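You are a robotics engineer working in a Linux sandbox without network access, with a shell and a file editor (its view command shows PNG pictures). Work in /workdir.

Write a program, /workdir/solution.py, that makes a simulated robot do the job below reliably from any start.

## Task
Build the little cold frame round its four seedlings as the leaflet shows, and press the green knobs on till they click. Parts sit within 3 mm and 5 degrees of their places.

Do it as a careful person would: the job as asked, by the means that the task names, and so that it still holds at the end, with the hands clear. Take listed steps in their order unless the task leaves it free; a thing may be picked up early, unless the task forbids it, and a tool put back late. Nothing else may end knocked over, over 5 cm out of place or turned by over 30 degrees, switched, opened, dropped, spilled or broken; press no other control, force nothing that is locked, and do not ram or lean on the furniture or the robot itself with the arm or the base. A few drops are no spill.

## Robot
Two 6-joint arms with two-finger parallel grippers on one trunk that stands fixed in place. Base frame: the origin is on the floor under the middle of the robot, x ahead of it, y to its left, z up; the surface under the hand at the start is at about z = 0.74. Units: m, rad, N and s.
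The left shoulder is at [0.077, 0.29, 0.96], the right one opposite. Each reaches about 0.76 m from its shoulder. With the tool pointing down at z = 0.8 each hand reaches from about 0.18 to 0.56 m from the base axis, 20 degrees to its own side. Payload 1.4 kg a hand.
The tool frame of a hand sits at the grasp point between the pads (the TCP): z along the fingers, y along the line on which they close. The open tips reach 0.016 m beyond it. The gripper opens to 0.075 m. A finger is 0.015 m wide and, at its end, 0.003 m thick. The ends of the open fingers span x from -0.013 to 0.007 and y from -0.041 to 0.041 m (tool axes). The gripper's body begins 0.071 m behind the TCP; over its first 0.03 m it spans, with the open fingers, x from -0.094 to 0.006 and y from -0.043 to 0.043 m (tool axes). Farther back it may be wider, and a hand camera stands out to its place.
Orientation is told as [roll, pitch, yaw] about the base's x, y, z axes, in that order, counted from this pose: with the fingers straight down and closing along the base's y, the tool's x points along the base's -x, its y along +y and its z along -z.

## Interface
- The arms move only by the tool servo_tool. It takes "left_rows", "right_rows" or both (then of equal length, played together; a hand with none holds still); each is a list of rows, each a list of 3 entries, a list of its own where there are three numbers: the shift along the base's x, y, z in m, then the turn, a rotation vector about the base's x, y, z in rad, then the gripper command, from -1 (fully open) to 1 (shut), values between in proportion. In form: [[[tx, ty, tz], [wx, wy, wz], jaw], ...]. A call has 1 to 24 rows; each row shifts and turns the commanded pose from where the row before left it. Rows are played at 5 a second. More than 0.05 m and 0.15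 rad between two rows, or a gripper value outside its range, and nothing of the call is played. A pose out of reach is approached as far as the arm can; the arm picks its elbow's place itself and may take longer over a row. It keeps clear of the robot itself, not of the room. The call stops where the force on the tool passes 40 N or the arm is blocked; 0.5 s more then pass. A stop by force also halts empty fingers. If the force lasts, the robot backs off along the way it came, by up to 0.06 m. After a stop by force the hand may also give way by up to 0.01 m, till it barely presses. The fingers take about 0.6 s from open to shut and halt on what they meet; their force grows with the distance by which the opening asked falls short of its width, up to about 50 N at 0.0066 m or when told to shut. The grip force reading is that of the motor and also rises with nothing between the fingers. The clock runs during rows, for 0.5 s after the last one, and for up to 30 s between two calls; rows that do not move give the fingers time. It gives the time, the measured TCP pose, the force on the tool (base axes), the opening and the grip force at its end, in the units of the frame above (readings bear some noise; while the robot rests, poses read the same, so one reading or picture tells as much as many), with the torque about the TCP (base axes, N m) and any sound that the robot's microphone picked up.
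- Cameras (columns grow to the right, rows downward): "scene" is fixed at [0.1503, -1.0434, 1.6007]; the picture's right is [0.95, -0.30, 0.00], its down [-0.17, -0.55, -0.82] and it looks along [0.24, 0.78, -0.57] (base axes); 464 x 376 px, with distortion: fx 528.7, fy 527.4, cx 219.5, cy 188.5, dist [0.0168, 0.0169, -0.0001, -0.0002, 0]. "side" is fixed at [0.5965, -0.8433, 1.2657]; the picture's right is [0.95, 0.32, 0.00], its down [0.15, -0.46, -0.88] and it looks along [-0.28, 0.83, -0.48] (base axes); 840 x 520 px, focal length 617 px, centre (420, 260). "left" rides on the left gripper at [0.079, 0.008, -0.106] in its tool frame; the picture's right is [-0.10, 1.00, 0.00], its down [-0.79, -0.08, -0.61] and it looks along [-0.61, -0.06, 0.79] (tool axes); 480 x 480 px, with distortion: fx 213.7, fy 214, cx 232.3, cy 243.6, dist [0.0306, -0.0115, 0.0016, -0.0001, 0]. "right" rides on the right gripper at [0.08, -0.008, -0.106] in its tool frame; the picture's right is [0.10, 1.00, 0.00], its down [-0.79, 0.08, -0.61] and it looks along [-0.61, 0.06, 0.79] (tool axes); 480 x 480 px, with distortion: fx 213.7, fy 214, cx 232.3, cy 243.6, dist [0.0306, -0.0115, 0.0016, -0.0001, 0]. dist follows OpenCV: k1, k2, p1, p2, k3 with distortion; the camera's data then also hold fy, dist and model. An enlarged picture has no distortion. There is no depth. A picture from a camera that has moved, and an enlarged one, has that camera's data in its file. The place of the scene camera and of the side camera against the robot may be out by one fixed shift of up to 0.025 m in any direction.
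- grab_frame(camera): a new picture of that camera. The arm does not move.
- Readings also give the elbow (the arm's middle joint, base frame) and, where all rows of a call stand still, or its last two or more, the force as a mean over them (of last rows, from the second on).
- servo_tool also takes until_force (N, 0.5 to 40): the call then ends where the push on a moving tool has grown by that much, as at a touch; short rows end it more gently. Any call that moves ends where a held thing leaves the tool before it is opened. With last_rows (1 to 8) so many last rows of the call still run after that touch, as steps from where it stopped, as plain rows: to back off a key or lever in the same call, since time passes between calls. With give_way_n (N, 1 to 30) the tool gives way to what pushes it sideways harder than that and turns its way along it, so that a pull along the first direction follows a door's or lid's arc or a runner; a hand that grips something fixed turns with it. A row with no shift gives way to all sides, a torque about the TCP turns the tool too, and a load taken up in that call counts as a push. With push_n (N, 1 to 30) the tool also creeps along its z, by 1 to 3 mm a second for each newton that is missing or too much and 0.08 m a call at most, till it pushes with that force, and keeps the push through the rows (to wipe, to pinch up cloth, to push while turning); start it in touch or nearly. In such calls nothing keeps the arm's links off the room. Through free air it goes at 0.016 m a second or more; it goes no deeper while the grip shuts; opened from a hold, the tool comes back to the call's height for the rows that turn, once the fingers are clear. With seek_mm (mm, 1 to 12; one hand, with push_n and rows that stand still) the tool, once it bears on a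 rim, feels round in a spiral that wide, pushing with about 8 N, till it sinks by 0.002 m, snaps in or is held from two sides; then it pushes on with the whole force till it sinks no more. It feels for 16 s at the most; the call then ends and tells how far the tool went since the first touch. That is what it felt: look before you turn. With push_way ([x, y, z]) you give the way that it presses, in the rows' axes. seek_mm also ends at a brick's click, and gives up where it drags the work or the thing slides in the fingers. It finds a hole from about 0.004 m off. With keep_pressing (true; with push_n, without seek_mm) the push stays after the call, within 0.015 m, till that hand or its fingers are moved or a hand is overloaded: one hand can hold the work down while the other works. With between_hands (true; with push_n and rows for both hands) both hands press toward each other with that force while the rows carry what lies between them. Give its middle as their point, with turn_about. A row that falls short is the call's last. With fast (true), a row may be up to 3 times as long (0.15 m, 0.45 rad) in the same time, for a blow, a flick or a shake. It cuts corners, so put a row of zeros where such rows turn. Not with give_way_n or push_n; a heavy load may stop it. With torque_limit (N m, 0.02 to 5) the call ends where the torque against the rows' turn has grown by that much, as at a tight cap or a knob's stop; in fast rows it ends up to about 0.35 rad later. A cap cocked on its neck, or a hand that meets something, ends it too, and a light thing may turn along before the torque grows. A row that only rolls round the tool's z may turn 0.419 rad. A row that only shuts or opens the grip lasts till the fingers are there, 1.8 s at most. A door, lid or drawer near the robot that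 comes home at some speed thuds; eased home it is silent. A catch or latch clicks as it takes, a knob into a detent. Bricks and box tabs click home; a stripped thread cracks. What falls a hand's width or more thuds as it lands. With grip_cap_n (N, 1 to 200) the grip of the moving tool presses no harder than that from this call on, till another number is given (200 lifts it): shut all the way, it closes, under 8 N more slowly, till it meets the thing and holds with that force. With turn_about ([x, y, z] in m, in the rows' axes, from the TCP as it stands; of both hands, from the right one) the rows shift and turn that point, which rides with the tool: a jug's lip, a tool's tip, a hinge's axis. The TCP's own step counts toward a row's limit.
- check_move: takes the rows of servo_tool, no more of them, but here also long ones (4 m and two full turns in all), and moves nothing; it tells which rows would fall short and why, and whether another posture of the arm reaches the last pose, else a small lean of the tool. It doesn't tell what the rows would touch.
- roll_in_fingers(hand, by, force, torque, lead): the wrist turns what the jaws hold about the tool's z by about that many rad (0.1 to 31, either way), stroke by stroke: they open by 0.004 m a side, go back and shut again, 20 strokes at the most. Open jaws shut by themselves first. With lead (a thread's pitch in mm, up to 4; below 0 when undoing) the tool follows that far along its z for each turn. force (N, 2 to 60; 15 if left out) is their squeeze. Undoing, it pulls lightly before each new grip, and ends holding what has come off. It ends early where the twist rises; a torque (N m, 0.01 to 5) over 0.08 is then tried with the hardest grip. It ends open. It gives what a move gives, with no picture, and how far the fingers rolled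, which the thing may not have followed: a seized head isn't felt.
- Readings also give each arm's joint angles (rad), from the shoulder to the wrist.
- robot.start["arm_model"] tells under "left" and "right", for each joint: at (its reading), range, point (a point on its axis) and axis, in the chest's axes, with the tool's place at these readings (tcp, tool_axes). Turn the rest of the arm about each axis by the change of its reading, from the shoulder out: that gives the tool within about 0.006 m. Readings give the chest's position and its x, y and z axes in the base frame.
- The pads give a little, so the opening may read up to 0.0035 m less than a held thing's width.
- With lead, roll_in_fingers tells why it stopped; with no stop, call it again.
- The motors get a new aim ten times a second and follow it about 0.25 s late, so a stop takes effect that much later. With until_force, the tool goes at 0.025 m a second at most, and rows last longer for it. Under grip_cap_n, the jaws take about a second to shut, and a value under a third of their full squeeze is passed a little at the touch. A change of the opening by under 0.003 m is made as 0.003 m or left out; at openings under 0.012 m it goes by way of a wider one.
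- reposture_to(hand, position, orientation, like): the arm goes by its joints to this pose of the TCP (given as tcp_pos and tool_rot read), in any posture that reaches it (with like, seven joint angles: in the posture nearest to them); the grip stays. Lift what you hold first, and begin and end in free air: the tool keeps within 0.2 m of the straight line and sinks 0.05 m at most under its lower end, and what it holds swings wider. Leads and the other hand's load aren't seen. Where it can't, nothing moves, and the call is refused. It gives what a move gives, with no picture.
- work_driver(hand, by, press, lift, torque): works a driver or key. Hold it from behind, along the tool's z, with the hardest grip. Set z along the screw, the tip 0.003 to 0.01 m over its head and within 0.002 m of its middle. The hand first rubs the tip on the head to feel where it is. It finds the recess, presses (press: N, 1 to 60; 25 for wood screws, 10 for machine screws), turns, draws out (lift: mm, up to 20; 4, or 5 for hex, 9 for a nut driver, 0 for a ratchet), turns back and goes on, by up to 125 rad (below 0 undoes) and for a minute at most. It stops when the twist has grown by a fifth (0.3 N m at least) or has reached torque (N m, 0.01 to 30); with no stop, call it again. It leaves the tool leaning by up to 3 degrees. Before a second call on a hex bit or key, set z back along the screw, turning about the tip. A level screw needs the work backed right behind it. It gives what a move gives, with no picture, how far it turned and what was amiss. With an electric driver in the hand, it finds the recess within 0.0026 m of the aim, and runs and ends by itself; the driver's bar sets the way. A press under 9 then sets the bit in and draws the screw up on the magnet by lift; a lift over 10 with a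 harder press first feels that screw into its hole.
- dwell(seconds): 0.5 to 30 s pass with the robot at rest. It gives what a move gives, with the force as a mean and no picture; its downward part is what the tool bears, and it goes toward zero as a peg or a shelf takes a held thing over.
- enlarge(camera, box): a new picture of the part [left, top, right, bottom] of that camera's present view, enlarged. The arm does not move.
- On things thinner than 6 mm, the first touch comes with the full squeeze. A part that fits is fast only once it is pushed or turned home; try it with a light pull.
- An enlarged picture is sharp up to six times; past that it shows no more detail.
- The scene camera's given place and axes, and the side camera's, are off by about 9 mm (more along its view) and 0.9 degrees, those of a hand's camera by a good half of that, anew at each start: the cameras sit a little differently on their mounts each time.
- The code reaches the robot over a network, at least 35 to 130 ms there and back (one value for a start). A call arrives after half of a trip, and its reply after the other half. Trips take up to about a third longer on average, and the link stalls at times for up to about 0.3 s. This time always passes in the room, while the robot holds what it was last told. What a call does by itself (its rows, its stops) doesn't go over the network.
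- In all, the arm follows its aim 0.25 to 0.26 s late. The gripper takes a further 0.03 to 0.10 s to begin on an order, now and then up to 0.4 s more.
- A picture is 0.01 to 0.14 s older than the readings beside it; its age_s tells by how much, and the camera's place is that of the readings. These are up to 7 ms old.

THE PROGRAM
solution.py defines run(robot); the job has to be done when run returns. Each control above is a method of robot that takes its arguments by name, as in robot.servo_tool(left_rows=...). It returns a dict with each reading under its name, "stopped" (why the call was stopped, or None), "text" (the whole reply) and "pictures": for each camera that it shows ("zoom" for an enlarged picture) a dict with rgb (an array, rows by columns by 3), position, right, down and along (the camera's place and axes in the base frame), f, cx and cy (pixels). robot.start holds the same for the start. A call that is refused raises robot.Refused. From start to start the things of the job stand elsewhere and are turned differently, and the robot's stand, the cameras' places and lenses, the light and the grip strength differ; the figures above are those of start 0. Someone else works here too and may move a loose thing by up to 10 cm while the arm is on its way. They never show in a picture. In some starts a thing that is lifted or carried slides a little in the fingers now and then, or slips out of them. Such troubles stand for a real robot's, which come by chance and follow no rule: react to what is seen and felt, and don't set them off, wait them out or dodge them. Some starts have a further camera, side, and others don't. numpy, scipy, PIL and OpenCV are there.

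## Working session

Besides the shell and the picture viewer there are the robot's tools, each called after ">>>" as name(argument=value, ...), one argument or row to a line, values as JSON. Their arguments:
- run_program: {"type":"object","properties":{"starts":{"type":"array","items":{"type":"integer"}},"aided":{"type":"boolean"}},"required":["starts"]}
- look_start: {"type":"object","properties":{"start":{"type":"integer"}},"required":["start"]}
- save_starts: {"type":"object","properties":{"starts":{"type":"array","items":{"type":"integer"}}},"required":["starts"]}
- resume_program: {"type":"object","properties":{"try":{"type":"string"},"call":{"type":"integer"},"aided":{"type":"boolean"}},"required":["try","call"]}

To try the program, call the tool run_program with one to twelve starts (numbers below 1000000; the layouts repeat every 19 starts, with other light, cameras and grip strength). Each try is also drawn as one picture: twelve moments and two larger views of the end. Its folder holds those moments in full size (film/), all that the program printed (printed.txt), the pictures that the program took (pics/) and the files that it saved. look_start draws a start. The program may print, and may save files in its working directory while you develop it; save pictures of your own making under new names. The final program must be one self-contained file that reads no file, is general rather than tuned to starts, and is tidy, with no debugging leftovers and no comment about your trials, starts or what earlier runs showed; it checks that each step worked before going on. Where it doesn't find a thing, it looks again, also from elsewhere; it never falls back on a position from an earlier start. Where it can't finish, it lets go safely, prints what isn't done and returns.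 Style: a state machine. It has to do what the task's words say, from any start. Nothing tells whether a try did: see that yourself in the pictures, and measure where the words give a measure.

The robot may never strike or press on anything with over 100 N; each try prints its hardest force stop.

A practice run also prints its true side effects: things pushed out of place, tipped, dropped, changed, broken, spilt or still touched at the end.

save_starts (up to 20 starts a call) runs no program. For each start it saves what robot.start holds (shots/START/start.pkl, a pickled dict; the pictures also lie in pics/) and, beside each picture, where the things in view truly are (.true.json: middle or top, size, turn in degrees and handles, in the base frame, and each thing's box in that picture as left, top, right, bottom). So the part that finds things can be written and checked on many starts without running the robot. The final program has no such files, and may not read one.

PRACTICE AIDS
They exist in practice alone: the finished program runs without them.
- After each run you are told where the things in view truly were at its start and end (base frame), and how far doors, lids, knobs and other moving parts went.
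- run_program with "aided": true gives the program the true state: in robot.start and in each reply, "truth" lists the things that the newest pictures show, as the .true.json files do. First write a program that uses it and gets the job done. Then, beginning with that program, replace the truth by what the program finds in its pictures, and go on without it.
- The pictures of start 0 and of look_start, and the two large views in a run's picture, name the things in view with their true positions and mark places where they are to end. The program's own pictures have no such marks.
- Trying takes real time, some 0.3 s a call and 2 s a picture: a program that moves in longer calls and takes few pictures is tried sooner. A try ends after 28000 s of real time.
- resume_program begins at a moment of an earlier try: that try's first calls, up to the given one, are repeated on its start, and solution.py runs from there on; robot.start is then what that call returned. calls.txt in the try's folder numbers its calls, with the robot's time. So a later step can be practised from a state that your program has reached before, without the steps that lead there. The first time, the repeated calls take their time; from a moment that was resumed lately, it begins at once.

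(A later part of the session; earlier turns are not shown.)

```bash
cd /workdir; cat src/f_plan.py
```

```text
from e_bench import *

# ----------------------------------------------------------------------------
# How each kind of part is held, where it goes, and which grasp suits a move.
# ----------------------------------------------------------------------------

class Handling:
    """How a kind of part is held and put in; given in millimetres, degrees and newtons.

    styles: (height on the part, offset along it, lean of the hand, depth toward the finger tips, cost).
    Each style is tried from a number of bearings. entry: how far above its seat the part first meets it.
    """

    def __init__(self, kind, width, styles, bearings, lift, hover=0, entry=0, squeeze=200, floor=-100, posts=()):
        height, along, tilt, depth, costs = np.array(styles, float).T
        grasps = shift(along * MM, 0, height * MM) @ turn('y', -tilt * DEG) @ DOWN @ shift(2 * MM, 0, -depth * MM)
        sunk = floor * MM - carry(grasps, FINGER.skin)[..., 2].min(1)
        grasps = shift(z=sunk.clip(0, None)) @ grasps
        around = [Thing(kind, shift(z=1.0))] + [Thing('post', shift(x * MM, 0, 1.0)) for x in posts]
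        free = clearance([Thing('palm', shift(z=1.0) @ grasps, shape=PALM)], around) > 6 * MM
        free &= clearance([Thing('finger', shift(z=1.0) @ grasps, shape=FINGER)], around[1:]) > 3 * MM
        self.grasps = turn('z', np.arange(bearings) * 2 * np.pi / bearings) @ grasps[free, None]
        self.costs = (costs + (abs(tilt - 15) / 35) ** 2)[free, None]
        self.width, self.lift, self.hover, self.entry = np.array([width, lift, hover, entry]) * MM
        self.squeeze = squeeze
        self.turns = range(0, bearings, max(1, round(SHAPES[kind].symmetry / (2 * np.pi) * bearings)))


def styles(heights, offsets, tilts, depths, price=0.0):
    """Every combination; the first height, offset and depth are the best ones."""
    return [(h, a, t, d, 0.3 * (h != heights[0]) + price * abs(a) + 1.0 * (d != depths[0]))
            for h, a, t, d in itertools.product(heights, offsets, tilts, depths)]


TILTS = (-15, 0, 10, 20, 30, 40, 50, 60)
HANDLING = {
    'base': Handling('base', 21, styles([-4], [-42, 42], TILTS, [13]), 2, lift=40, floor=-5),
    'pot': Handling('pot', 46, styles([41], [0], TILTS[1:], [2]) + [(42, -short, 64, 11, 1 + short / 3) for short in (0, 4, 7, 10)], 24,
                    lift=60, hover=80, entry=7, squeeze=10),
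    'post': Handling('post', 22, styles([76, 58], [0], TILTS, [0]), 4, lift=55, hover=60, entry=TENON),
    'short pane': Handling('short pane', 4, styles([82, 64], [0, -20, 20, 35], TILTS, [0], 0.015), 2,
                           lift=35, hover=123, entry=POST_HEIGHT, posts=(-65, 65)),
    'long pane': Handling('long pane', 4, styles([82, 64], [0, -25, 25, -50, 50], TILTS, [0], 0.015), 2,
                          lift=35, hover=123, entry=POST_HEIGHT, posts=(-95, 95)),
    'frame': Handling('frame', 26, styles([5], [0, -15], TILTS, [13], 0.03), 2, lift=40, hover=40, entry=PEG_TOP - POST_HEIGHT, floor=1.5),
    'knob': Handling('knob', 20, styles([16.5], [0], TILTS[1:], [4]), 24, lift=70, hover=35, entry=11.5, floor=3),
    'lid': Handling('lid', 20, styles([25], [0], TILTS[1:], [3]), 24, lift=55, hover=40, entry=5.7, floor=8)}
HANDLING['frame'].grasps = turn('z', 90 * DEG) @ HANDLING['frame'].grasps


def seat_at(x, y, z, yaw=0):
    return shift(x * MM, y * MM, z * MM) @ turn('z', yaw * DEG)


# The leaflet's steps in their order, each with its seats on the base.
SEATS = {'pot': [seat_at(x, y, -WELL_DEPTH) for x, y in WELLS],
         'post': [seat_at(x, y, 0, 180 + 90 * k) for k, (x, y) in enumerate(CORNERS)],
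         'short pane': [seat_at(x, 0, 0, 90) for x in (-95, 95)],
         'long pane': [seat_at(0, y, 0) for y in (-65, 65)],
         'frame': [seat_at(0, 0, POST_HEIGHT)],
         'knob': [seat_at(x, y, POST_HEIGHT + FRAME_HEIGHT) for x, y in CORNERS],
         'lid': [seat_at(x, 0, POST_HEIGHT + LEDGE) for x in (-44.5, 44.5)]}


def rate(arm, tools, rise, opening, obstacles=None):
    """What it costs to bring the hand straight down to each of the tool poses; infinite where it can't be done."""
    heights = shift(z=np.array([0, rise / 2, rise + RUN_UP]))
    joints, slack = arm.posture(heights @ tools[..., None, :, :])
    slack = slack.min(-1)
    costs = np.where(slack > 0.03, 0.08 / slack.clip(0.03, None), np.inf)
    if obstacles is not None and np.isfinite(costs).any():
        parts = arm.parts(joints[slack > 0.03].reshape(-1, 6), opening)
        fingers, rest = [clearance(group, obstacles).reshape(-1, 3).min(1) for group in (parts[:2], parts[2:3] + parts[4:])]
        tight = ramp(fingers, 8 * MM, 0) + 2 * ramp(rest, 25 * MM, 0)
        costs[slack > 0.03] += np.where((fingers > 1 * MM) & (rest > 5 * MM), tight, np.inf)
    return costs


class Seat(Node):
    """A place for a part. The part comes down from hover and first meets it at entry; both are heights above it."""

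    def __init__(self, offset, parent, hover, entry):
        super().__init__(offset, parent)
        self.hover, self.entry, self.part = hover, entry, None


Move = collections.namedtuple('Move', 'arm thing grasp seat')
PICK_GAP, RELEASE_GAP = 8 * MM, 3 * MM
RELAY, OUT_OF_REACH = 9.0, 40.0


def standing(pose):
    """The pose without the little lean that a part has in its holder."""
    return upright(pose, pose[2, 3]) if lean(pose) < 8 * DEG else pose


def pairing_costs(picks, places):
    """For each part and seat the cost of the best grasp for both, or of a relay between two grasps."""
    direct = (picks[..., None, :, :, :] + places).min((-1, -2, -3))
    apart = picks.min((-1, -2, -3)).clip(None, OUT_OF_REACH)[..., None] + places.min((-1, -2, -3)).clip(None, OUT_OF_REACH)
    return np.minimum(direct, apart + RELAY)


def cheapest_pairing(costs):
    """The least sum over the last two axes (parts and seats) when each part gets a seat of its own."""
    parts, seats = costs.shape[-2:]
    if parts > seats:
        return cheapest_pairing(np.swapaxes(costs, -1, -2))
    return np.min([costs[..., range(parts), order].sum(-1) for order in itertools.permutations(range(seats), parts)], axis=0)


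class Planner(Bench):
    def __init__(self, robot):
        super().__init__(robot)
        self.seats, self.homes = {}, {}

    def lay_out_seats(self):
        self.seats = {kind: [Seat(offset, self.base, HANDLING[kind].hover, HANDLING[kind].entry) for offset in offsets]
                      for kind, offsets in SEATS.items()}

    def free_seats(self, kind):
        return [seat for seat in self.seats[kind] if seat.part is None]

    def loose(self, kind):
        return [thing for thing in self.all(kind) if all(seat.part is not thing for seat in self.seats[kind])]

    def fixtures(self, without):
        return [thing for thing in self.things if thing is not without] + [STAND]

    def pick_costs(self, kind, poses, obstacles=None):
        """Costs by arm, style and bearing, on the last three axes."""
        handling = HANDLING[kind]
        tools = poses[..., None, None, :, :] @ handling.grasps
        costs = [rate(arm, tools, handling.lift, handling.width + 2 * PICK_GAP, obstacles) for arm in self.arms]
        return np.stack(costs, -3) + handling.costs

    def place_costs(self, kind, poses, hover, obstacles=None):
        """Costs by arm, style and bearing, with the part turned the best of the ways that look alike."""
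        handling = HANDLING[kind]
        tools = poses[..., None, None, :, :] @ handling.grasps
        costs = np.stack([rate(arm, tools, hover, handling.width + 2 * RELEASE_GAP, obstacles) for arm in self.arms], -3)
        return np.min([np.roll(costs, k, -1) for k in handling.turns], axis=0)

    def taken(self, seat, thing):
        return any(other is not thing and norm((other.pose - seat.pose)[:3, 3]) < 0.025 for other in self.all(thing.kind))

    def move_of(self, thing, seat, costs):
        arm, style, bearing = np.unravel_index(costs.argmin(), costs.shape)
        return Move(self.arms[arm], thing, HANDLING[thing.kind].grasps[style, bearing], seat)

    def stops(self, thing):
        """Places where the thing can be put down on its way."""
        handling = HANDLING[thing.kind]
        if thing.kind == 'post':
            holes = [(seat.offset, self.base) for seat in self.free_seats('post')]
            holes += [(seat_at(0, y, BOARD), rack) for rack in self.all('post rack') for y in POST_HOLES]
            stops = [Seat(offset @ turn('z', k * 90 * DEG), parent, handling.hover, handling.entry)
                     for offset, parent in holes for k in range(4)]
            return [stop for stop in stops if not self.taken(stop, thing)]
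        if 'pane' in thing.kind:
            stops = [Seat(seat_at(0, y, SLOT_FLOOR), rack, handling.hover, (BOARD - SLOT_FLOOR) * MM)
                     for rack in self.all('pane rack') for y in PANE_SLOTS]
            stops += [Seat(seat.offset, self.base, seat.hover, seat.entry) for seat in self.free_seats(thing.kind)]
            panes = [pane for pane in self.all('short pane') + self.all('long pane') if pane is not thing]
            return [stop for stop in stops if all(norm((pane.pose - stop.pose)[:3, 3]) > 0.025 for pane in panes)]
        x, y, yaw = grid(np.arange(0.27, 0.6, 0.03), np.arange(-0.36, 0.45, 0.03), (0, np.pi / 2)[:1 + bool(thing.shape.symmetry)]).T
        poses = shift(x, y, TABLE) @ turn('z', yaw)
        roomy = clearance([Thing(thing.kind, poses)], self.fixtures(thing), table=False) > 0.02
        return [Seat(pose, None, handling.lift, 0.0) for pose in poses[roomy]]

    def plan_relay(self, thing, picks, places):
        """A move to a stop from which another grasp or the other arm gets the thing to a seat."""
        stops = self.stops(thing)
        if not stops:
            return None
        poses, hover = np.array([stop.pose for stop in stops]), stops[0].hover

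        def legs(chosen, obstacles):
            first = picks + self.place_costs(thing.kind, poses[chosen], hover, obstacles)
            second = self.pick_costs(thing.kind, poses[chosen], obstacles) + places
            return first, first.min((1, 2, 3)) + second.min((1, 2, 3))

        likely = np.argsort(legs(slice(None), None)[1])[:12]
        first, totals = legs(likely, self.fixtures(thing))
        best = totals.argmin()
        return self.move_of(thing, stops[likely[best]], first[best]) if np.isfinite(totals[best]) else None

    def plan_move(self, kind):
        """The move that leaves the rest of the step easiest: near parts and hard seats go first, relays before all."""
        things, seats = self.loose(kind), self.free_seats(kind)
        staying = [other for other in self.fixtures(None) if other not in things]
        later = pairing_costs(self.pick_costs(kind, np.array([standing(thing.pose) for thing in things]), staying),
                              self.place_costs(kind, np.array([seat.pose for seat in seats]), seats[0].hover, staying))
        options = []
        for (i, thing), (j, seat) in itertools.product(enumerate(things), enumerate(seats)):
            if not self.taken(seat, thing):
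                rest = np.delete(np.delete(later, i, 0), j, 1)
                total = 0.7 * later[i, j] + (cheapest_pairing(rest) if rest.size else 0)
                options.append((total + 8 * thing.pose[0, 3] - 0.3 * later[:, j].min(), i, j))
        for _, i, j in sorted(options):
            obstacles = self.fixtures(things[i])
            picks = self.pick_costs(kind, standing(things[i].pose), obstacles)
            places = self.place_costs(kind, seats[j].pose, seats[j].hover, obstacles)
            if (picks + places).min() < RELAY:
                return self.move_of(things[i], seats[j], picks + places)
            move = np.isfinite(picks.min() + places.min()) and self.plan_relay(things[i], picks, places)
            if move:
                return move
        raise Trouble(f'no grasp gets a {kind} to its place')

    def slides(self, thing):
        """Poses to which the base or the rack can be slid, not far from where it stood, and what each costs."""
        home = self.homes.setdefault(thing, thing.pose)
        places = np.vstack([[0, 0, 0], ring(0.015, 0, count=6), ring(0.03, 0), ring(0.043, 0)])
        poses = (shift(*places.T)[:, None] @ home @ turn('z', np.array([0, -9, 9, -17, 17, -25, 25]) * DEG)).reshape(-1, 4, 4)
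        poses = np.concatenate([thing.pose[None], poses])
        steps = step_between(thing.pose, poses)
        group = self.riders(thing)
        others = [other for other in self.things if other not in group]
        room = np.min([clearance([Thing(part.kind, stepped(thing.pose, share * steps) @ inverse(thing.pose) @ part.pose)
                                  for part in group], others, table=False) for share in (0.5, 1.0)], axis=0)
        costs = 2 + norm(steps[:, :3]) / 0.03 + norm(steps[:, 3:]) / 0.4 + 0.4 * (0.005 - room).clip(0, None) / MM
        costs[0] = 0
        return poses, costs

    def plan_slide(self, kind):
        """A move that slides the empty base or the pane rack, if that brings parts or seats into easy reach."""
        rack, = self.all('pane rack')
        base_is_empty = len(self.riders(self.base)) == 1
        if not base_is_empty and 'pane' not in kind:
            return None
        racks, efforts = self.slides(rack)
        bases, base_costs = self.slides(self.base) if base_is_empty else (self.base.pose[None], np.zeros(1))
        efforts = efforts + base_costs[:, None]
        for step in ('post', 'short pane', 'long pane', 'frame'):
            things, seats = self.loose(step), self.free_seats(step)
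            if things and seats:
                sources = [racks @ thing.offset if thing.parent is rack else thing.pose[None] for thing in things]
                picks = self.pick_costs(step, np.stack(np.broadcast_arrays(*sources), 1))
                places = self.place_costs(step, bases[:, None] @ [seat.offset for seat in seats], seats[0].hover)
                efforts = efforts + cheapest_pairing(np.array([pairing_costs(picks, place) for place in places]))
        to_base, to_rack = np.unravel_index(efforts.argmin(), efforts.shape)
        if base_is_empty and to_base:
            handles, goal = [self.base], bases[to_base] @ inverse(self.base.pose)
        elif 'pane' in kind and to_rack:
            handles, goal = self.riders(rack)[1:], racks[to_rack] @ inverse(rack.pose)
        else:
            return None
        costs = [self.pick_costs(handle.kind, standing(handle.pose), self.fixtures(handle))
                 + self.pick_costs(handle.kind, goal @ standing(handle.pose)) for handle in handles]
        best = int(np.argmin([cost.min() for cost in costs]))
        if not np.isfinite(costs[best].min()):
            return None
        return self.move_of(handles[best], Seat(goal @ standing(handles[best].pose), None, None, None), costs[best])
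```

```bash
cd /workdir; cat src/g_job.py; cat dev/suffix.py dev/build.py dev/util.py dev/world.py dev/a2.py
```

```text
from f_plan import *

# ----------------------------------------------------------------------------
# The job, as a state machine: each state is a method that returns the next one.
# ----------------------------------------------------------------------------

SLIDE_DOUBT = spread(2, 2, yaw=0.7)


class Lost(Trouble):
    """A thing is not where it should be."""

    def __init__(self, thing):
        super().__init__(f'the {thing.kind} is not where it should be')
        self.thing = thing


def standing_doubt(thing, size=1.0):
    return size * spread(4, 4, 0.5, 2 if 'pane' in thing.kind else 0.2, 0.2, 3 * bool(thing.shape.symmetry))


def grip_doubt(thing, size=1.0):
    """How a held thing may lie otherwise between the pads."""
    sway = 0.3 if thing.kind in ('post', 'frame') or 'pane' in thing.kind else 1.5
    return size * spread(2, 0.4, 2, sway, 2, sway, about=inverse(thing.offset))


def level_miss(thing, goal):
    """How far sideways the foot of the thing is from where it would be at the goal."""
    corners = np.vstack(thing.shape.solids)
    foot = corners[corners[:, 2] < corners[:, 2].min() + 1 * MM] * ((1, 1, 1) if thing.shape.symmetry else (0, 0, 1))
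    return norm((carry(thing.pose, foot) - carry(goal, foot))[:, :2]).max()


class Job(Planner):
    def __init__(self, robot):
        super().__init__(robot)
        self.move, self.goal, self.trouble = None, None, None
        self.setbacks = collections.Counter()

    def run(self):
        state = self.wake
        while state:
            try:
                state = state()
            except Trouble as trouble:
                self.trouble = trouble
                state = self.give_up

    # Before the building.

    def wake(self):
        """Calibrates each arm by looking at the base from many postures."""
        for arm in self.arms:
            self.park(arm)
        sightings, tips = [], {}
        for arm in self.arms:
            self.find_base(arm)
            for count, _ in enumerate(self.tour(arm, self.varied_postures(arm, 7))):
                if arm not in tips and (seen := self.sight_fingers(arm)) is not None:
                    tips[arm] = seen
                view = self.look(arm, self.base.corners(), 25)
                pose = self.sight_base(view)
                if pose is not None:
                    pose = pose @ turn('z', np.pi * (pose[:2, 0] @ self.base.pose[:2, 0] < 0))
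                    sightings.append((arm, arm.read_joints(), inverse(view.pose) @ pose))
                if sightings and count in (1, 6):
                    misfits = self.calibrate(sightings, tips)
            self.park(arm)
        if len(tips) < 2 or (misfits < 6).sum() < 11:
            raise Trouble('the arms are not calibrated')
        return self.survey

    def half_table(self, arm):
        return grid(np.arange(0.24, 0.8, 0.04), np.arange(-0.1, 0.6, 0.04) * -arm.side, [TABLE])

    def find_base(self, arm):
        for _ in self.tour(arm, self.cover(arm, grid(np.arange(0.3, 0.6, 0.04), np.arange(-0.15, 0.3, 0.04), [TABLE]), 3)):
            pose = self.sight_base(self.look(arm))
            if pose is not None:
                self.base = self.base or Thing('base', upright(pose, TABLE + BOARD * MM))
                return
        raise Trouble('the base is not to be seen')

    def survey(self):
        """Finds everything on the table."""
        views = []
        for arm in self.arms:
            arm.opening = 0.0
            views += [self.look(arm) for _ in self.tour(arm, self.cover(arm, self.half_table(arm), 4))]
            self.park(arm)
        self.things = [self.base]
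        for kind in STOCK:
            self.spot(kind, views)
        for rack in self.all('post rack') + self.all('pane rack'):
            self.fill_rack(rack)
        self.lay_out_seats()
        return self.choose

    # One part after another.

    def choose(self):
        kind = next((kind for kind in self.seats if self.free_seats(kind)), None)
        if kind is None:
            return self.finish
        self.move = self.plan_slide(kind) or self.plan_move(kind)
        return self.grasp

    def reach(self, arm, tool, rise):
        """Takes the hand to a height above the tool pose."""
        postures = arm.posture(shift(z=np.array([0, rise, rise + RUN_UP])) @ tool)[0]
        self.make_way(arm, postures)
        self.travel(arm, postures[2])
        arm.approach(shift(z=-RUN_UP) @ arm.command, 0.0)

    def grasp(self):
        arm, thing, grasp, seat = self.move
        handling = HANDLING[thing.kind]
        arm.opening = handling.width + 2 * PICK_GAP
        self.reach(arm, standing(thing.pose) @ grasp, handling.lift)
        for attempt in range(4):
            view = self.look(arm, thing.corners(), 25)
            size = 1.0 if attempt == 0 else 0.4
            share = fit({thing: standing_doubt(thing, size), arm.hand: HAND_DOUBT}, [thing], [view], self.things)[0]
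            if attempt == 0 and share < 0.3:
                raise Lost(thing)
            error = step_between(arm.hand.pose, standing(thing.pose) @ grasp)
            if attempt and norm(error[:3]) < 2 * MM:
                break
            arm.approach(stepped(arm.command, error), handling.lift if attempt == 0 else 10 * MM, until_force=12)
        arm.grip(0.0, grip_cap_n=handling.squeeze)
        if abs(arm.read('width') - handling.width) > 4.5 * MM or arm.read('width') < 1.5 * MM:
            raise Lost(thing)
        if seat.hover is None:
            return self.slide
        thing.ride(arm.hand)
        thing.offset = shift(y=-(thing.offset @ grasp)[1, 3]) @ thing.offset
        arm.held = thing
        arm.rise(handling.lift + RUN_UP)
        return self.carry

    def slide(self):
        arm, handle, grasp, seat = self.move
        holder = handle.parent or handle
        path = stepped(handle.pose, np.linspace(0, 1, 9)[1:, None] * step_between(standing(handle.pose), seat.pose))
        moves = path @ inverse(handle.pose)
        arm.play(list(stepped(arm.command, step_between(arm.hand.pose, moves @ arm.hand.pose))))
        holder.offset = moves[-1] @ holder.offset
        arm.grip(HANDLING[handle.kind].width + 2 * PICK_GAP)
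        arm.rise(HANDLING[handle.kind].lift)
        group = self.riders(holder)
        view = self.look(arm)
        fit({holder: spread(4, 4, yaw=2)}, group, [view], self.things)
        return self.choose

    def check_hold(self, arm):
        thing = arm.held
        if abs(arm.read('width') - HANDLING[thing.kind].width) > 4.5 * MM or arm.read('width') < 1.5 * MM:
            raise Lost(thing)

    def carry(self):
        arm, thing, _, seat = self.move
        handling = HANDLING[thing.kind]
        self.check_hold(arm)
        fit({thing: grip_doubt(thing)}, [thing], [self.look(arm, thing.corners())], self.things)
        goals = turn('z', np.array(handling.turns) * 2 * np.pi / handling.grasps.shape[1])
        costs = rate(arm, seat.pose @ goals @ inverse(thing.offset), seat.hover, handling.width + 2 * RELEASE_GAP, self.fixtures(thing))
        if not np.isfinite(costs.min()):
            raise Trouble(f'the {thing.kind} can not be brought to its place as it is held')
        self.goal = Node(goals[costs.argmin()], seat)
        self.reach(arm, self.goal.pose @ inverse(thing.offset), seat.hover)
        if seat.parent:
            self.watch(self.other(arm), self.scene_points(), 35 * DEG, (arm.hand.pose @ arm.mount)[:3, 3] - seat.pose[:3, 3])
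        return self.insert

    def scene_points(self):
        """Corners of a box around the seat and the part that hangs over it."""
        thing, seat = self.move.thing, self.move.seat
        corners = np.vstack(thing.shape.solids)
        half = np.maximum(abs(corners[:, :2]).max(0) + 0.012, 0.04)
        return carry(self.goal.pose, block(*half, (-0.01, seat.entry + min(corners[:, 2].max(), 0.05))))

    def measure(self, freedom):
        """Fits the part and the things around its seat to the views of both hands. Gives the part's matching share."""
        arm, thing, _, seat = self.move
        if seat.parent is None:
            return fit({thing: freedom}, [thing], [self.look(arm, thing.corners())], self.things)[0]
        points = np.vstack([self.scene_points(), thing.corners()])
        views = [self.look(each, points) for each in self.arms]
        marks = [other for other in self.riders(seat.parent) if other is not thing and other.kind in ('base', 'post', 'frame', 'post rack', 'pane rack')]
        freedoms = {arm.hand: HAND_DOUBT, self.other(arm).hand: HAND_DOUBT, seat.parent: SLIDE_DOUBT, thing: freedom}
        shares = fit(freedoms, [thing] + marks, views, self.things)
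        if shares[1:].max() < 0.3:
            raise Lost(seat.parent)
        return shares[0]

    def align(self, height, tolerance):
        """Brings the held part to a height above its seat."""
        arm, thing, _, seat = self.move
        for attempt in range(6):
            self.check_hold(arm)
            self.measure(grip_doubt(thing, 0.5))
            goal = shift(z=height) @ self.goal.pose
            error = step_between(arm.hand.pose, goal @ inverse(thing.offset))
            if abs(error[2]) < 2 * MM and level_miss(thing, goal) < tolerance * (1 + 0.15 * attempt):
                return
            arm.approach(stepped(arm.command, error), seat.hover - height, until_force=10)

    def insert(self):
        arm, thing, _, seat = self.move
        height = seat.entry + 4 * MM
        self.align(height, 0.8 * MM if seat.parent and thing.kind != 'pot' else 1.5 * MM)
        for _ in range(3):
            above = (thing.pose - self.goal.pose)[2, 3]
            if above < 1 * MM:
                break
            arm.rise(-above - 3 * MM, until_force=22 if thing.kind == 'knob' else 7)
        self.measure(grip_doubt(thing, 0.5))
        arm.grip(HANDLING[thing.kind].width + 2 * RELEASE_GAP)
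        arm.held = None
        thing.ride(seat.parent)
        arm.rise(seat.hover)
        return self.verify

    def verify(self):
        arm, thing, _, seat = self.move
        self.measure(spread(1.5, 1.5, 2, 1.5, 1.5, 2 * bool(thing.shape.symmetry)))
        miss = untwist(inverse(self.goal.pose) @ thing.pose)
        if norm(miss[:3]) > 3 * MM or norm(miss[3:]) > 4 * DEG:
            raise Trouble(f'the {thing.kind} is not in its place')
        if seat in self.seats[thing.kind]:
            seat.part = thing
        return self.choose

    def give_up(self):
        print(f'Stopped: {self.trouble}.')
        return None

    def finish(self):
        for arm in self.arms:
            self.park(arm)
        return None


def run(robot):
    Job(robot).run()


# ---- development harness ----
import os, pickle, time, sys, builtins, traceback, json
np.set_printoptions(precision=2, suppress=True, linewidth=190)
DEV = dict(n=0, k=0, clock=0.0, out=None, fits=[], job=None)


def trace(*a):
    if DEV['out']:
        print('%4d %6.1f' % (DEV['n'], DEV['clock']), *a, file=DEV['out'], flush=True)


class Recorder:
    def __init__(self, robot):
        self.r, self.start, self.Refused = robot, robot.start, robot.Refused

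    def __getattr__(self, name):
        def call(**kw):
            reply = getattr(self.r, name)(**kw)
            DEV['n'] += 1
            DEV['clock'] = reply.get('clock', DEV['clock'])
            if name != 'enlarge':
                h = 'left' if 'left_rows' in kw else 'right'
                odd = [l for l in reply['text'].split('\n') if not l.startswith(('left', 'right', 'chest', 'clock', 'truth', 'stopped'))]
                opts = {k: v for k, v in kw.items() if not k.endswith('rows')}
                if opts or reply['stopped'] or odd or DEV.get('all'):
                    trace('   ', h[0], len(kw.get(h + '_rows', [])), 'rows', opts, 'z %.1f' % (reply[h + '_tcp_pos'][2] * 1000), 'F', reply[h + '_wrist_force'],
                          'w %.1f' % (reply[h + '_width'] * 1000), 'g', reply[h + '_grasp_force'], (reply['stopped'] or '')[:75], odd or '')
            return reply
        return call


def overlay(view, things, others=(), scale=1):
    im = cv2.resize((view.rgb * (0.7 + 0.3 * view.clear[..., None])).astype(np.uint8), None, fx=scale, fy=scale, interpolation=cv2.INTER_CUBIC)
    for k, t in enumerate(things):
        e = visible_edges(t, view, [o for o in others if o.kind != t.kind or norm(o.pose[:3, 3] - t.pose[:3, 3]) > .012])
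        if len(e):
            for p in view.project(carry(t.pose, e[:, :3]))[0]:
                cv2.circle(im, tuple(np.clip((p + .5) * scale * 8 - 4, -1e5, 1e5).astype(int)), 5, (255, 0, 255) if k == 0 else (0, 90, 255), -1, cv2.LINE_AA, 3)
    return im


class Saver(pickle.Pickler):
    def persistent_id(self, o):
        if isinstance(o, Recorder): return ('robot',)
        if isinstance(o, Shape):
            for k, s in [*SHAPES.items(), ('finger', FINGER), ('palm', PALM), ('unseen', UNSEEN.shape), ('stand', STAND.shape)]:
                if s is o: return ('shape', k)
        if isinstance(o, type) and o.__name__ in globals() and globals()[o.__name__] is o: return ('class', o.__name__)
        if isinstance(o, np.ndarray) and o.ndim == 2 and o.shape[1] == 6 and len(o) > 3000: return ('none',)
        if isinstance(o, np.ndarray) and o.ndim >= 2 and o.shape[:2] == (480, 480) and o.dtype == np.float32 and o.ndim == 3: return ('none',)


class Loader(pickle.Unpickler):
    robot = None
    def persistent_load(self, p):
        if p[0] == 'robot': return self.robot
        if p[0] == 'shape': return {**SHAPES, 'finger': FINGER, 'palm': PALM, 'unseen': UNSEEN.shape, 'stand': STAND.shape}[p[1]]
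        if p[0] == 'class': return globals()[p[1]]


def load(path, robot=None):
    l = Loader(open(path, 'rb')); l.robot = robot
    return l.load()


def instrument():
    global fit
    plain = fit
    def logged(freedoms, things, views, others=(), **kw):
        who = sys._getframe(1).f_code.co_name
        quiet = who in ('sight_base', 'spot', 'sight_fingers')
        before = [n.offset for n in freedoms]
        if not quiet:
            DEV['k'] += 1
            with open('fits/%04d.pkl' % DEV['k'], 'wb') as f: Saver(f).dump((freedoms, things, views, list(others)))
        shares = plain(freedoms, things, views, others, **kw)
        if not quiet:
            moved = ['%s %.1f/%.1f' % (getattr(n, 'kind', 'hand')[:5], norm(untwist(inverse(b) @ n.offset)[:3]) * 1000, norm(untwist(inverse(b) @ n.offset)[3:]) / DEG) for n, b in zip(freedoms, before)]
            trace('  fit', DEV['k'], who, things[0].kind, shares, *moved)
            cv2.imwrite('fits/%04d.jpg' % DEV['k'], np.hstack([overlay(v, things, others) for v in views[:3]])[..., ::-1])
        return shares
    fit = logged
    def wrap(name):
        method = getattr(Job, name)
        def state(self):
            m = self.move
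            trace('STATE', name, *([m.arm.name, m.thing.kind, m.thing.pose[:3, 3] * 1000, 'tilt %.0f' % (180 - lean(m.grasp) / DEG)] if name == 'grasp' else []))
            with open('snaps/%d.pkl' % DEV['n'], 'wb') as f: Saver(f).dump((name, DEV['n'], self))
            if name == 'choose' and self.seats and any(k in STOP_AFTER and not self.free_seats(k) for k in self.seats): return None
            try: return method(self)
            except Trouble as t:
                trace('TROUBLE', t); print(DEV['n'], name, 'trouble:', t); raise
        state.__name__ = name
        setattr(Job, name, state)
    for name in STATES:
        if hasattr(Job, name): wrap(name)
    def after(name, note):
        method = getattr(Job, name)
        def noted(self, *a, **k):
            r = method(self, *a, **k); note(self, r, *a); return r
        setattr(Job, name, noted)
    def note_measure(self, r, *a):
        t = self.move.thing; e = step_between(self.goal.pose, t.pose)
        trace('      off', e[:3] * 1000, e[3:] / DEG, 'miss %.1f' % (level_miss(t, self.goal.pose) * 1000))
    after('measure', note_measure)
    after('calibrate', lambda self, r, *a: trace('  calibrate', r.round(1)))
    after('spot', lambda self, r, kind, *a: trace('  spot', kind, [(t.pose[:2, 3] * 1000).round().tolist() for t in self.all(kind)]))


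STATES = 'wake survey choose grasp slide carry insert press release verify recover relocate inspect give_up finish'.split()
STOP_AFTER, RESUME = [], None


def run(robot):
    os.makedirs('fits', exist_ok=True); os.makedirs('snaps', exist_ok=True)
    DEV['out'] = open('trace.txt', 'w'); t0 = time.time()
    instrument()
    robot = Recorder(robot)
    if RESUME:
        name, DEV['n'], job = load(RESUME, robot)
        for arm in job.arms:
            errors, arm.errors = arm.errors, 0 * arm.errors
            arm.postures = arm.sample_postures(); arm.errors = errors
        job.wake = getattr(job, name)
    else:
        job = Job(robot)
    DEV['job'] = job
    try:
        job.run()
    except Exception:
        traceback.print_exc(file=sys.stdout, limit=-4)
    print('done', {k: sum(s.part is not None for s in v) for k, v in job.seats.items()}, 'real %.0f cpu %.0f' % (time.time() - t0, time.process_time()))
import glob,re,sys
src=''.join(re.sub(r'^from [a-z]_\w+ import \*\n','\n',open(f).read()) for f in sorted(glob.glob('/workdir/src/[a-z]_*.py')))
for extra in sys.argv[1:]: src+=(extra+'\n') if '=' in extra else open(f'/workdir/dev/{extra}.py').read()
open('/workdir/solution.py','w').write(src); compile(src,'solution.py','exec'); print(src.count('\n'),'lines')
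import sys,time,glob,pickle; sys.path.insert(0,'/workdir/src')
import importlib,os
_last=sorted(glob.glob('/workdir/src/[a-z]_*.py'))[-1]
globals().update({k:v for k,v in vars(importlib.import_module(os.path.basename(_last)[:-3])).items() if not k.startswith('__')})
from mont import mont
import truth
exec(open('/workdir/dev/suffix.py').read())
def log(run):
    f=open(glob.glob(f'/workdir/runs/{run}')[0]+'/log.pkl','rb'); L=[]
    while True:
        try: L.append(pickle.load(f))
        except EOFError: return L
def data(run): return pickle.load(open(glob.glob(f'/workdir/runs/{run}')[0]+'/data.pkl','rb'))
from util import *
def world(i):
    b=Planner(type('R',(),dict(start=truth.start(0)))); t=truth.things(i); T=[]
    P=lambda d,z:shift(*d['centre'][:2],z)@turn('z',d['yaw']*DEG)
    b.base=Thing('base',P(t['frame base'][0],.762)); T.append(b.base)
    for n,k,z in(('potted seedling','pot',.74),('corner post','post',.762),('short pane','short pane',.746),('long pane','long pane',.746),('top frame','frame',.74),('frame lid','lid',.74)):
        T+=[Thing(k,P(d,z)) for d in t[n]]
    posts=sorted([x for x in T if x.kind=='post'],key=lambda x:x.pose[1,3]); d=posts[-1].pose[:2,3]-posts[0].pose[:2,3]
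    T.append(Thing('post rack',shift(*np.mean([x.pose[:2,3] for x in posts],0),.74)@turn('z',np.arctan2(d[1],d[0])-np.pi/2)))
    panes=sorted([x for x in T if 'pane' in x.kind],key=lambda x:x.pose[0,3]); d=panes[-1].pose[:2,3]-panes[0].pose[:2,3]
    b.rack=Thing('pane rack',shift(*np.mean([x.pose[:2,3] for x in panes],0),.74)@turn('z',np.arctan2(d[1],d[0])-np.pi/2)); T.append(b.rack)
    for x in panes: x.ride(b.rack)
    b.things=[x for x in T if "rack" in x.kind]+[x for x in T if "rack" not in x.kind]; b.lay_out_seats(); return b
from world import *
import sys
for i in map(int,sys.argv[1:]):
    b=world(i); out=[]; t0=time.time()
    for kind in SEATS:
        if kind=='knob': continue
        out.append('| '+kind[:5])
        for _ in range(9):
            if not b.free_seats(kind): break
            try:
                m=b.plan_slide(kind)
                if m:
                    t=m.thing if m.thing is b.base else b.rack; D=m.seat.pose@inverse(standing(m.thing.pose)); st=step_between(t.pose,D@t.pose)
                    out.append('[%s %.0f %.0f %.0f]'%(t.kind,st[0]*1e3,st[1]*1e3,st[5]/DEG)); t.offset=D@t.pose; continue
                m=b.plan_move(kind)
            except Trouble as e:
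                out.append('FAIL'); H=HANDLING[kind]; t=b.loose(kind)[0]; se=b.free_seats(kind)[0]
                if 'pane' in kind:
                    for nm,c in(('pick',b.pick_costs(kind,t.pose)),('pickO',b.pick_costs(kind,t.pose,b.fixtures(t))),('place',b.place_costs(kind,se.pose,se.hover)),('placeO',b.place_costs(kind,se.pose,se.hover,b.fixtures(t)))):
                        out.append('\n  %s %s'%(nm,[(int(a),round(H.grasps[k,0,0,3]*1e3),round(180-lean(H.grasps[k,0])/DEG),round(float(c[a,k].min()),1)) for a,k in zip(*np.nonzero(np.isfinite(c.min(-1))))][:12]))
                    out.append('\n seat %s pane %s\n'%(se.pose[:3,3],t.pose[:3,3]))
                break
            H=HANDLING[kind]; tool=standing(m.thing.pose)@m.grasp
            c=rate(m.arm,tool[None],H.lift,H.width+.016,b.fixtures(m.thing))[0]
            angles=np.array(H.turns)*2*np.pi/H.grasps.shape[1]; cs=rate(m.arm,m.seat.pose@turn('z',angles)@m.grasp,m.seat.hover,H.width+.006,b.fixtures(m.thing))
            final=m.seat in b.seats[kind]
            out.append('%s%s%.0f:%.1f/%.1f'%('' if final else 'RELAY',m.arm.name[0],180-lean(tool)/DEG,c,cs.min()))
            m.thing.parent,m.thing.offset=m.seat.parent,m.seat.offset
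            if final: m.seat.part=m.thing
    print(i,' '.join(out),'%.0fs'%(time.time()-t0),flush=True)
```

```bash
cd /workdir/runs/011_start2; wc -l trace.txt; cut -c1-170 trace.txt | head -150
```

```text
278 trace.txt
   0    0.0 STATE wake
  10   12.1   calibrate [1.3 1.1]
  21   29.2   calibrate [2.1 2.1 1.5 0.8 0.6 2.  1.8]
  30   41.2   calibrate [2.1 2.1 1.5 0.8 0.6 2.  1.8 0.2 0.4]
  41   59.2   calibrate [2.1 2.2 1.5 0.8 0.6 2.  1.8 1.3 1.8 2.3 2.  2.3 2.1 1.3]
  42   64.5 STATE survey
  60   95.6   spot leaflet [[618.0, 102.0]]
  60   95.6   spot base [[353.0, 17.0]]
  60   95.6   spot frame [[270.0, 299.0]]
  60   95.6   spot post rack [[495.0, -199.0]]
  60   95.6   spot pane rack [[477.0, 322.0]]
  60   95.6   spot lid [[284.0, -312.0], [277.0, -184.0]]
  60   95.6   spot pot [[617.0, -161.0], [386.0, -285.0], [415.0, -149.0], [363.0, -422.0]]
  60   95.6   spot knob [[225.0, 30.0], [233.0, -98.0], [529.0, 117.0], [441.0, 177.0]]
  62   99.3   fit 1 fill_rack post rack [0.82] post  2.8/0.4
  62   99.3   fit 2 face_post post [0.83] post 0.3/0.6
  62   99.3   fit 3 face_post post [0.86] post 0.3/0.5
  62   99.3   fit 4 face_post post [0.81] post 0.3/0.5
  62   99.3   fit 5 face_post post [0.76] post 0.3/0.6
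  62   99.3   fit 6 face_post post [0.71] post 0.4/0.2
  62   99.3   fit 7 face_post post [0.76] post 0.2/0.3
  62   99.3   fit 8 face_post post [0.9] post 0.3/0.3
  62   99.3   fit 9 face_post post [0.88] post 0.5/0.2
  62   99.3   fit 10 face_post post [0.86] post 0.7/0.3
  62   99.3   fit 11 face_post post [0.91] post 0.7/0.3
  62   99.3   fit 12 face_post post [0.75] post 0.6/0.4
  62   99.3   fit 13 face_post post [0.69] post 0.6/0.4
  62   99.3   fit 14 face_post post [0.76] post 0.4/0.5
  62   99.3   fit 15 face_post post [0.83] post 0.4/0.5
  62   99.3   fit 16 face_post post [0.83] post 0.3/0.5
  62   99.3   fit 17 face_post post [0.76] post 0.3/0.5
  64  101.9   fit 18 fill_rack pane rack [0.73] pane  2.1/0.3
  64  101.9   fit 19 fill_rack short pane [0.81] short 0.6/2.2
  64  101.9   fit 20 fill_rack short pane [0.82] short 0.5/1.8
  64  101.9   fit 21 fill_rack long pane [0.81] long  1.0/1.3
  64  101.9   fit 22 fill_rack long pane [0.91] long  0.8/1.6
  64  101.9 STATE choose
  64  101.9 STATE grasp right pot [ 362.85 -422.46  740.  ] tilt 20
  67  110.2   fit 23 grasp pot [0.69] pot 2.1/0.4 hand 2.6/0.6
  68  114.5     r 5 rows {'until_force': 12} z 785.6 F [-0.9, -1.2, 1.3] w 62.3 g 0.0  
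  69  114.5   fit 24 grasp pot [0.73] pot 0.5/0.0 hand 3.5/0.3
  70  117.3     r 4 rows {'until_force': 12} z 786.9 F [0.8, 0.5, 0.9] w 62.3 g 0.0  
  71  117.3   fit 25 grasp pot [0.73] pot 0.5/0.0 hand 2.8/0.2
  72  120.2     r 1 rows {'grip_cap_n': 10} z 786.4 F [-1.0, 0.4, 2.4] w 44.6 g 11.2  
  73  121.3 STATE carry
  74  121.3   fit 26 carry pot [0.67] pot 3.7/1.3
  77  127.8 STATE insert
  79  127.8   fit 27 measure pot [0.68 0.95] hand 1.0/0.2 hand 0.6/0.2 base 0.8/0.1 pot 0.2/0.1
  79  127.8       off [ 1.99 -0.89 80.84] [ 0.09 -0.03  0.1 ] miss 2.2
  80  132.8     r 5 rows {'until_force': 10} z 810.6 F [0.8, 0.5, 0.1] w 44.6 g 11.8  
  82  132.8   fit 28 measure pot [0.66 0.93] hand 0.7/0.1 hand 0.4/0.1 base 0.4/0.0 pot 0.2/0.0
  82  132.8       off [-2.13 -3.27 12.11] [-0.15  0.13 -0.  ] miss 3.9
  83  140.4     r 8 rows {'until_force': 10} z 807.4 F [0.1, -0.9, 0.5] w 44.6 g 12.1  
  85  140.4   fit 29 measure pot [0.64 0.92] hand 0.5/0.1 hand 0.2/0.1 base 0.1/0.1 pot 0.2/0.2
  85  140.4       off [0.66 2.82 9.09] [0.18 0.21 0.05] miss 2.9
  86  148.2     r 8 rows {'until_force': 10} z 812.6 F [0.3, 0.4, -0.2] w 44.6 g 11.6  
  88  148.2   fit 30 measure pot [0.66 0.92] hand 0.8/0.1 hand 0.4/0.0 base 0.3/0.0 pot 0.1/0.2
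  88  148.2       off [-1.88 -1.88 14.04] [-0.12 -0.2  -0.03] miss 2.7
  89  155.8     r 8 rows {'until_force': 10} z 807.1 F [-0.2, 0.5, 0.7] w 44.6 g 11.9  
  91  155.8   fit 31 measure pot [0.63 0.9 ] hand 0.5/0.2 hand 0.3/0.0 base 0.2/0.0 pot 0.2/0.2
  91  155.8       off [0.7  0.62 8.79] [ 0.03  0.03 -0.08] miss 0.9
  92  163.6     r 8 rows {'until_force': 10} z 806.9 F [0.3, 1.1, 0.5] w 44.6 g 12.3  
  94  163.6   fit 32 measure pot [0.64 0.93] hand 0.8/0.1 hand 0.7/0.1 base 0.3/0.0 pot 0.2/0.1
  94  163.6       off [-0.9   0.85  8.3 ] [0.19 0.15 0.07] miss 1.2
  95  171.4     r 8 rows {'until_force': 10} z 811.8 F [-0.1, -0.6, 0.9] w 44.6 g 11.6  
  96  173.1     r 1 rows {'until_force': 7} z 799.0 F [-1.2, -1.4, 0.0] w 44.6 g 11.9 stopped in row 1 (right hand): the force on the tool changed by as much as  
  98  173.1   fit 33 measure pot [0.78 0.93] hand 0.6/0.2 hand 0.5/0.1 base 0.0/0.1 pot 0.2/0.2
  98  173.1       off [1.56 0.35 0.73] [-0.32  0.17 -0.06] miss 1.6
 100  176.0 STATE verify
 102  176.0   fit 34 measure pot [0.85 0.96] hand 0.3/0.1 hand 0.3/0.1 base 0.3/0.0 pot 2.2/0.2
 102  176.0       off [1.48 0.55 0.53] [ 0.07  0.29 -0.07] miss 1.6
 102  176.0 STATE choose
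 102  176.0 STATE grasp right pot [ 385.66 -285.04  740.  ] tilt 10
 105  183.0   fit 35 grasp pot [0.67] pot 2.1/0.4 hand 2.5/0.5
 106  187.3     r 5 rows {'until_force': 12} z 785.7 F [0.3, 0.6, 1.5] w 61.6 g 0.0  
 107  187.3   fit 36 grasp pot [0.62] pot 0.5/0.1 hand 2.4/0.5
 108  190.0     r 4 rows {'until_force': 12} z 786.8 F [0.3, -1.3, 0.2] w 61.6 g 0.1  
 109  190.0   fit 37 grasp pot [0.63] pot 0.6/0.0 hand 2.4/0.2
 110  192.6     r 4 rows {'until_force': 12} z 785.3 F [-0.6, -0.3, 0.5] w 61.6 g 0.0  
 111  192.6   fit 38 grasp pot [0.61] pot 0.2/0.1 hand 2.3/0.5
 112  194.6     r 1 rows {'grip_cap_n': 10} z 784.4 F [-0.4, -0.3, 0.0] w 45.1 g 7.5  
 113  195.8 STATE carry
 114  195.8   fit 39 carry pot [0.68] pot 1.1/1.2
 117  201.0 STATE insert
 119  201.0   fit 40 measure pot [0.66 0.95] hand 0.8/0.3 hand 0.9/0.1 base 0.8/0.0 pot 2.0/1.0
 119  201.0       off [-2.77  0.58 81.62] [ 0.23 -0.9   0.18] miss 2.8
 120  206.0     r 5 rows {'until_force': 10} z 810.7 F [0.0, 0.7, -0.1] w 45.1 g 7.3  
 122  206.0   fit 41 measure pot [0.72 0.96] hand 0.5/0.1 hand 0.7/0.1 base 0.0/0.0 pot 0.3/0.2
 122  206.0       off [ 1.54 -1.31 12.78] [ 0.36 -0.1  -0.29] miss 2.0
 123  213.7     r 8 rows {'until_force': 10} z 808.0 F [-0.1, -1.2, -0.4] w 45.1 g 7.8  
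 125  213.7   fit 42 measure pot [0.7  0.94] hand 0.7/0.2 hand 0.3/0.0 base 0.4/0.0 pot 0.2/0.1
 125  213.7       off [-0.75  1.06 10.03] [-0.13  0.1   0.1 ] miss 1.3
 126  215.0     r 1 rows {'until_force': 7} z 797.4 F [0.9, 0.5, 6.0] w 45.1 g 8.3  
 128  215.0   fit 43 measure pot [0.88 0.96] hand 0.7/0.3 hand 0.3/0.1 base 0.3/0.1 pot 0.5/0.2
 128  215.0       off [-0.44  1.28  0.79] [-0.31  0.33  0.04] miss 1.4
 130  217.6 STATE verify
 132  217.6   fit 44 measure pot [0.85 0.96] hand 1.8/0.3 hand 0.3/0.0 base 0.5/0.0 pot 3.9/0.3
 132  217.6       off [-0.48  1.39  0.69] [0.04 0.45 0.11] miss 1.5
 132  217.6 STATE choose
 132  217.6 STATE grasp right pot [ 415.24 -148.78  740.  ] tilt 20
 135  224.4   fit 45 grasp pot [0.75] pot 1.7/0.2 hand 2.5/0.2
 136  228.9     r 5 rows {'until_force': 12} z 789.1 F [0.3, 0.2, -0.1] w 62.1 g 0.2  
 137  228.9   fit 46 grasp pot [0.77] pot 0.4/0.0 hand 2.4/0.1
 138  231.5     r 4 rows {'until_force': 12} z 783.7 F [-1.6, -0.4, 1.1] w 62.1 g 0.0  
 139  231.5   fit 47 grasp pot [0.75] pot 0.2/0.0 hand 2.5/0.1
 140  234.4     r 4 rows {'until_force': 12} z 786.0 F [-0.2, -0.1, 0.4] w 62.1 g 0.0  
 141  234.4   fit 48 grasp pot [0.78] pot 0.3/0.0 hand 2.8/0.1
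 142  237.1     r 4 rows {'until_force': 12} z 788.0 F [0.5, -0.3, 1.2] w 62.1 g 0.1  
 143  239.6     r 1 rows {'grip_cap_n': 10} z 786.1 F [0.3, -0.6, 0.3] w 44.4 g 11.1  
 144  240.8 STATE carry
 145  240.8   fit 49 carry pot [0.64] pot 3.1/0.6
 148  245.3 STATE insert
 150  245.3   fit 50 measure pot [0.64 0.95] hand 1.3/0.1 hand 0.8/0.2 base 1.0/0.2 pot 0.3/0.1
 150  245.3       off [-1.   -3.12 80.  ] [-0.08  0.31  0.03] miss 3.3
 151  250.2     r 5 rows {'until_force': 10} z 808.9 F [0.9, 0.3, 0.0] w 44.4 g 11.7  
 153  250.2   fit 51 measure pot [0.65 0.95] hand 0.1/0.2 hand 0.7/0.1 base 0.6/0.0 pot 0.2/0.0
 153  250.2       off [-0.54  1.02 10.94] [ 0.18 -0.12  0.08] miss 1.2
 154  251.8     r 1 rows {'until_force': 7} z 797.8 F [-0.4, -0.5, 0.5] w 44.4 g 12.1 stopped in row 1 (right hand): the force on the tool changed by as much as  
 156  251.8   fit 52 measure pot [0.81 0.95] hand 0.2/0.1 hand 0.2/0.1 base 0.1/0.0 pot 0.8/0.6
 156  251.8       off [0.37 1.49 0.6 ] [-0.19  0.24  0.03] miss 1.5
 158  254.4 STATE verify
 160  254.4   fit 53 measure pot [0.84 0.96] hand 0.3/0.3 hand 0.2/0.1 base 0.3/0.1 pot 0.3/0.0
 160  254.4       off [0.4  1.53 0.65] [-0.13  0.24 -0.03] miss 1.6
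 160  254.4 STATE choose
 160  254.4 STATE grasp right pot [ 616.95 -161.47  740.  ] tilt 40
 163  259.9   fit 54 grasp pot [0.79] pot 2.2/0.2 hand 4.0/0.1
 164  264.6     r 5 rows {'until_force': 12} z 784.9 F [-1.8, -0.2, 0.1] w 62.6 g 0.1  
 165  264.6   fit 55 grasp pot [0.65] pot 0.1/0.0 hand 4.2/0.1
 166  267.7     r 4 rows {'until_force': 12} z 788.8 F [1.1, 0.3, 0.4] w 62.6 g 0.1  
 167  267.7   fit 56 grasp pot [0.69] pot 0.2/0.0 hand 4.2/0.2
 168  270.6     r 4 rows {'until_force': 12} z 784.9 F [-0.9, -0.7, 0.9] w 62.6 g 0.0  
 169  270.6   fit 57 grasp pot [0.67] pot 0.2/0.0 hand 4.3/0.2
 170  272.7     r 1 rows {'grip_cap_n': 10} z 783.1 F [-1.8, 0.2, -0.6] w 44.4 g 13.7  
 171  273.9 STATE carry
 172  273.9   fit 58 carry pot [0.61] pot 5.7/0.4
 174  277.7 STATE insert
 176  277.7   fit 59 measure pot [0.57 0.94] hand 1.1/0.2 hand 0.8/0.1 base 0.7/0.1 pot 0.6/0.4
 176  277.7       off [ 1.1  -2.9  81.79] [-0.06 -0.38 -0.11] miss 3.1
 177  282.6     r 5 rows {'until_force': 10} z 806.9 F [0.7, 0.6, 0.7] w 44.4 g 13.8  
 179  282.6   fit 60 measure pot [0.59 0.89] hand 0.2/0.1 hand 0.8/0.2 base 0.7/0.1 pot 0.4/0.1
 179  282.6       off [-0.68  1.18 13.09] [0.27 0.07 0.28] miss 1.4
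 180  290.3     r 8 rows {'until_force': 10} z 803.0 F [-0.5, 0.0, 0.8] w 44.4 g 13.1  
 182  290.3   fit 61 measure pot [0.59 0.88] hand 1.1/0.1 hand 0.2/0.1 base 0.3/0.1 pot 0.1/0.1
 182  290.3       off [-2.09  1.9   9.21] [-0.02  0.16 -0.02] miss 2.8
 183  298.2     r 8 rows {'until_force': 10} z 803.6 F [-0.1, -0.9, 0.0] w 44.4 g 13.6  
 185  298.2   fit 62 measure pot [0.6  0.89] hand 1.0/0.1 hand 0.6/0.1 base 0.7/0.1 pot 0.1/0.2
 185  298.2       off [-0.16 -1.75  9.9 ] [-0.19  0.36 -0.27] miss 1.8
 186  299.6     r 1 rows {'until_force': 7} z 794.0 F [-1.0, -1.7, 6.3] w 44.4 g 13.6  
 188  299.6   fit 63 measure pot [0.71 0.89] hand 1.2/0.1 hand 0.1/0.0 base 0.2/0.0 pot 0.3/0.4
 188  299.6       off [ 0.18 -1.59  0.72] [-0.34  0.27 -0.3 ] miss 1.6
```

View /workdir/runs/011_start2/film.png

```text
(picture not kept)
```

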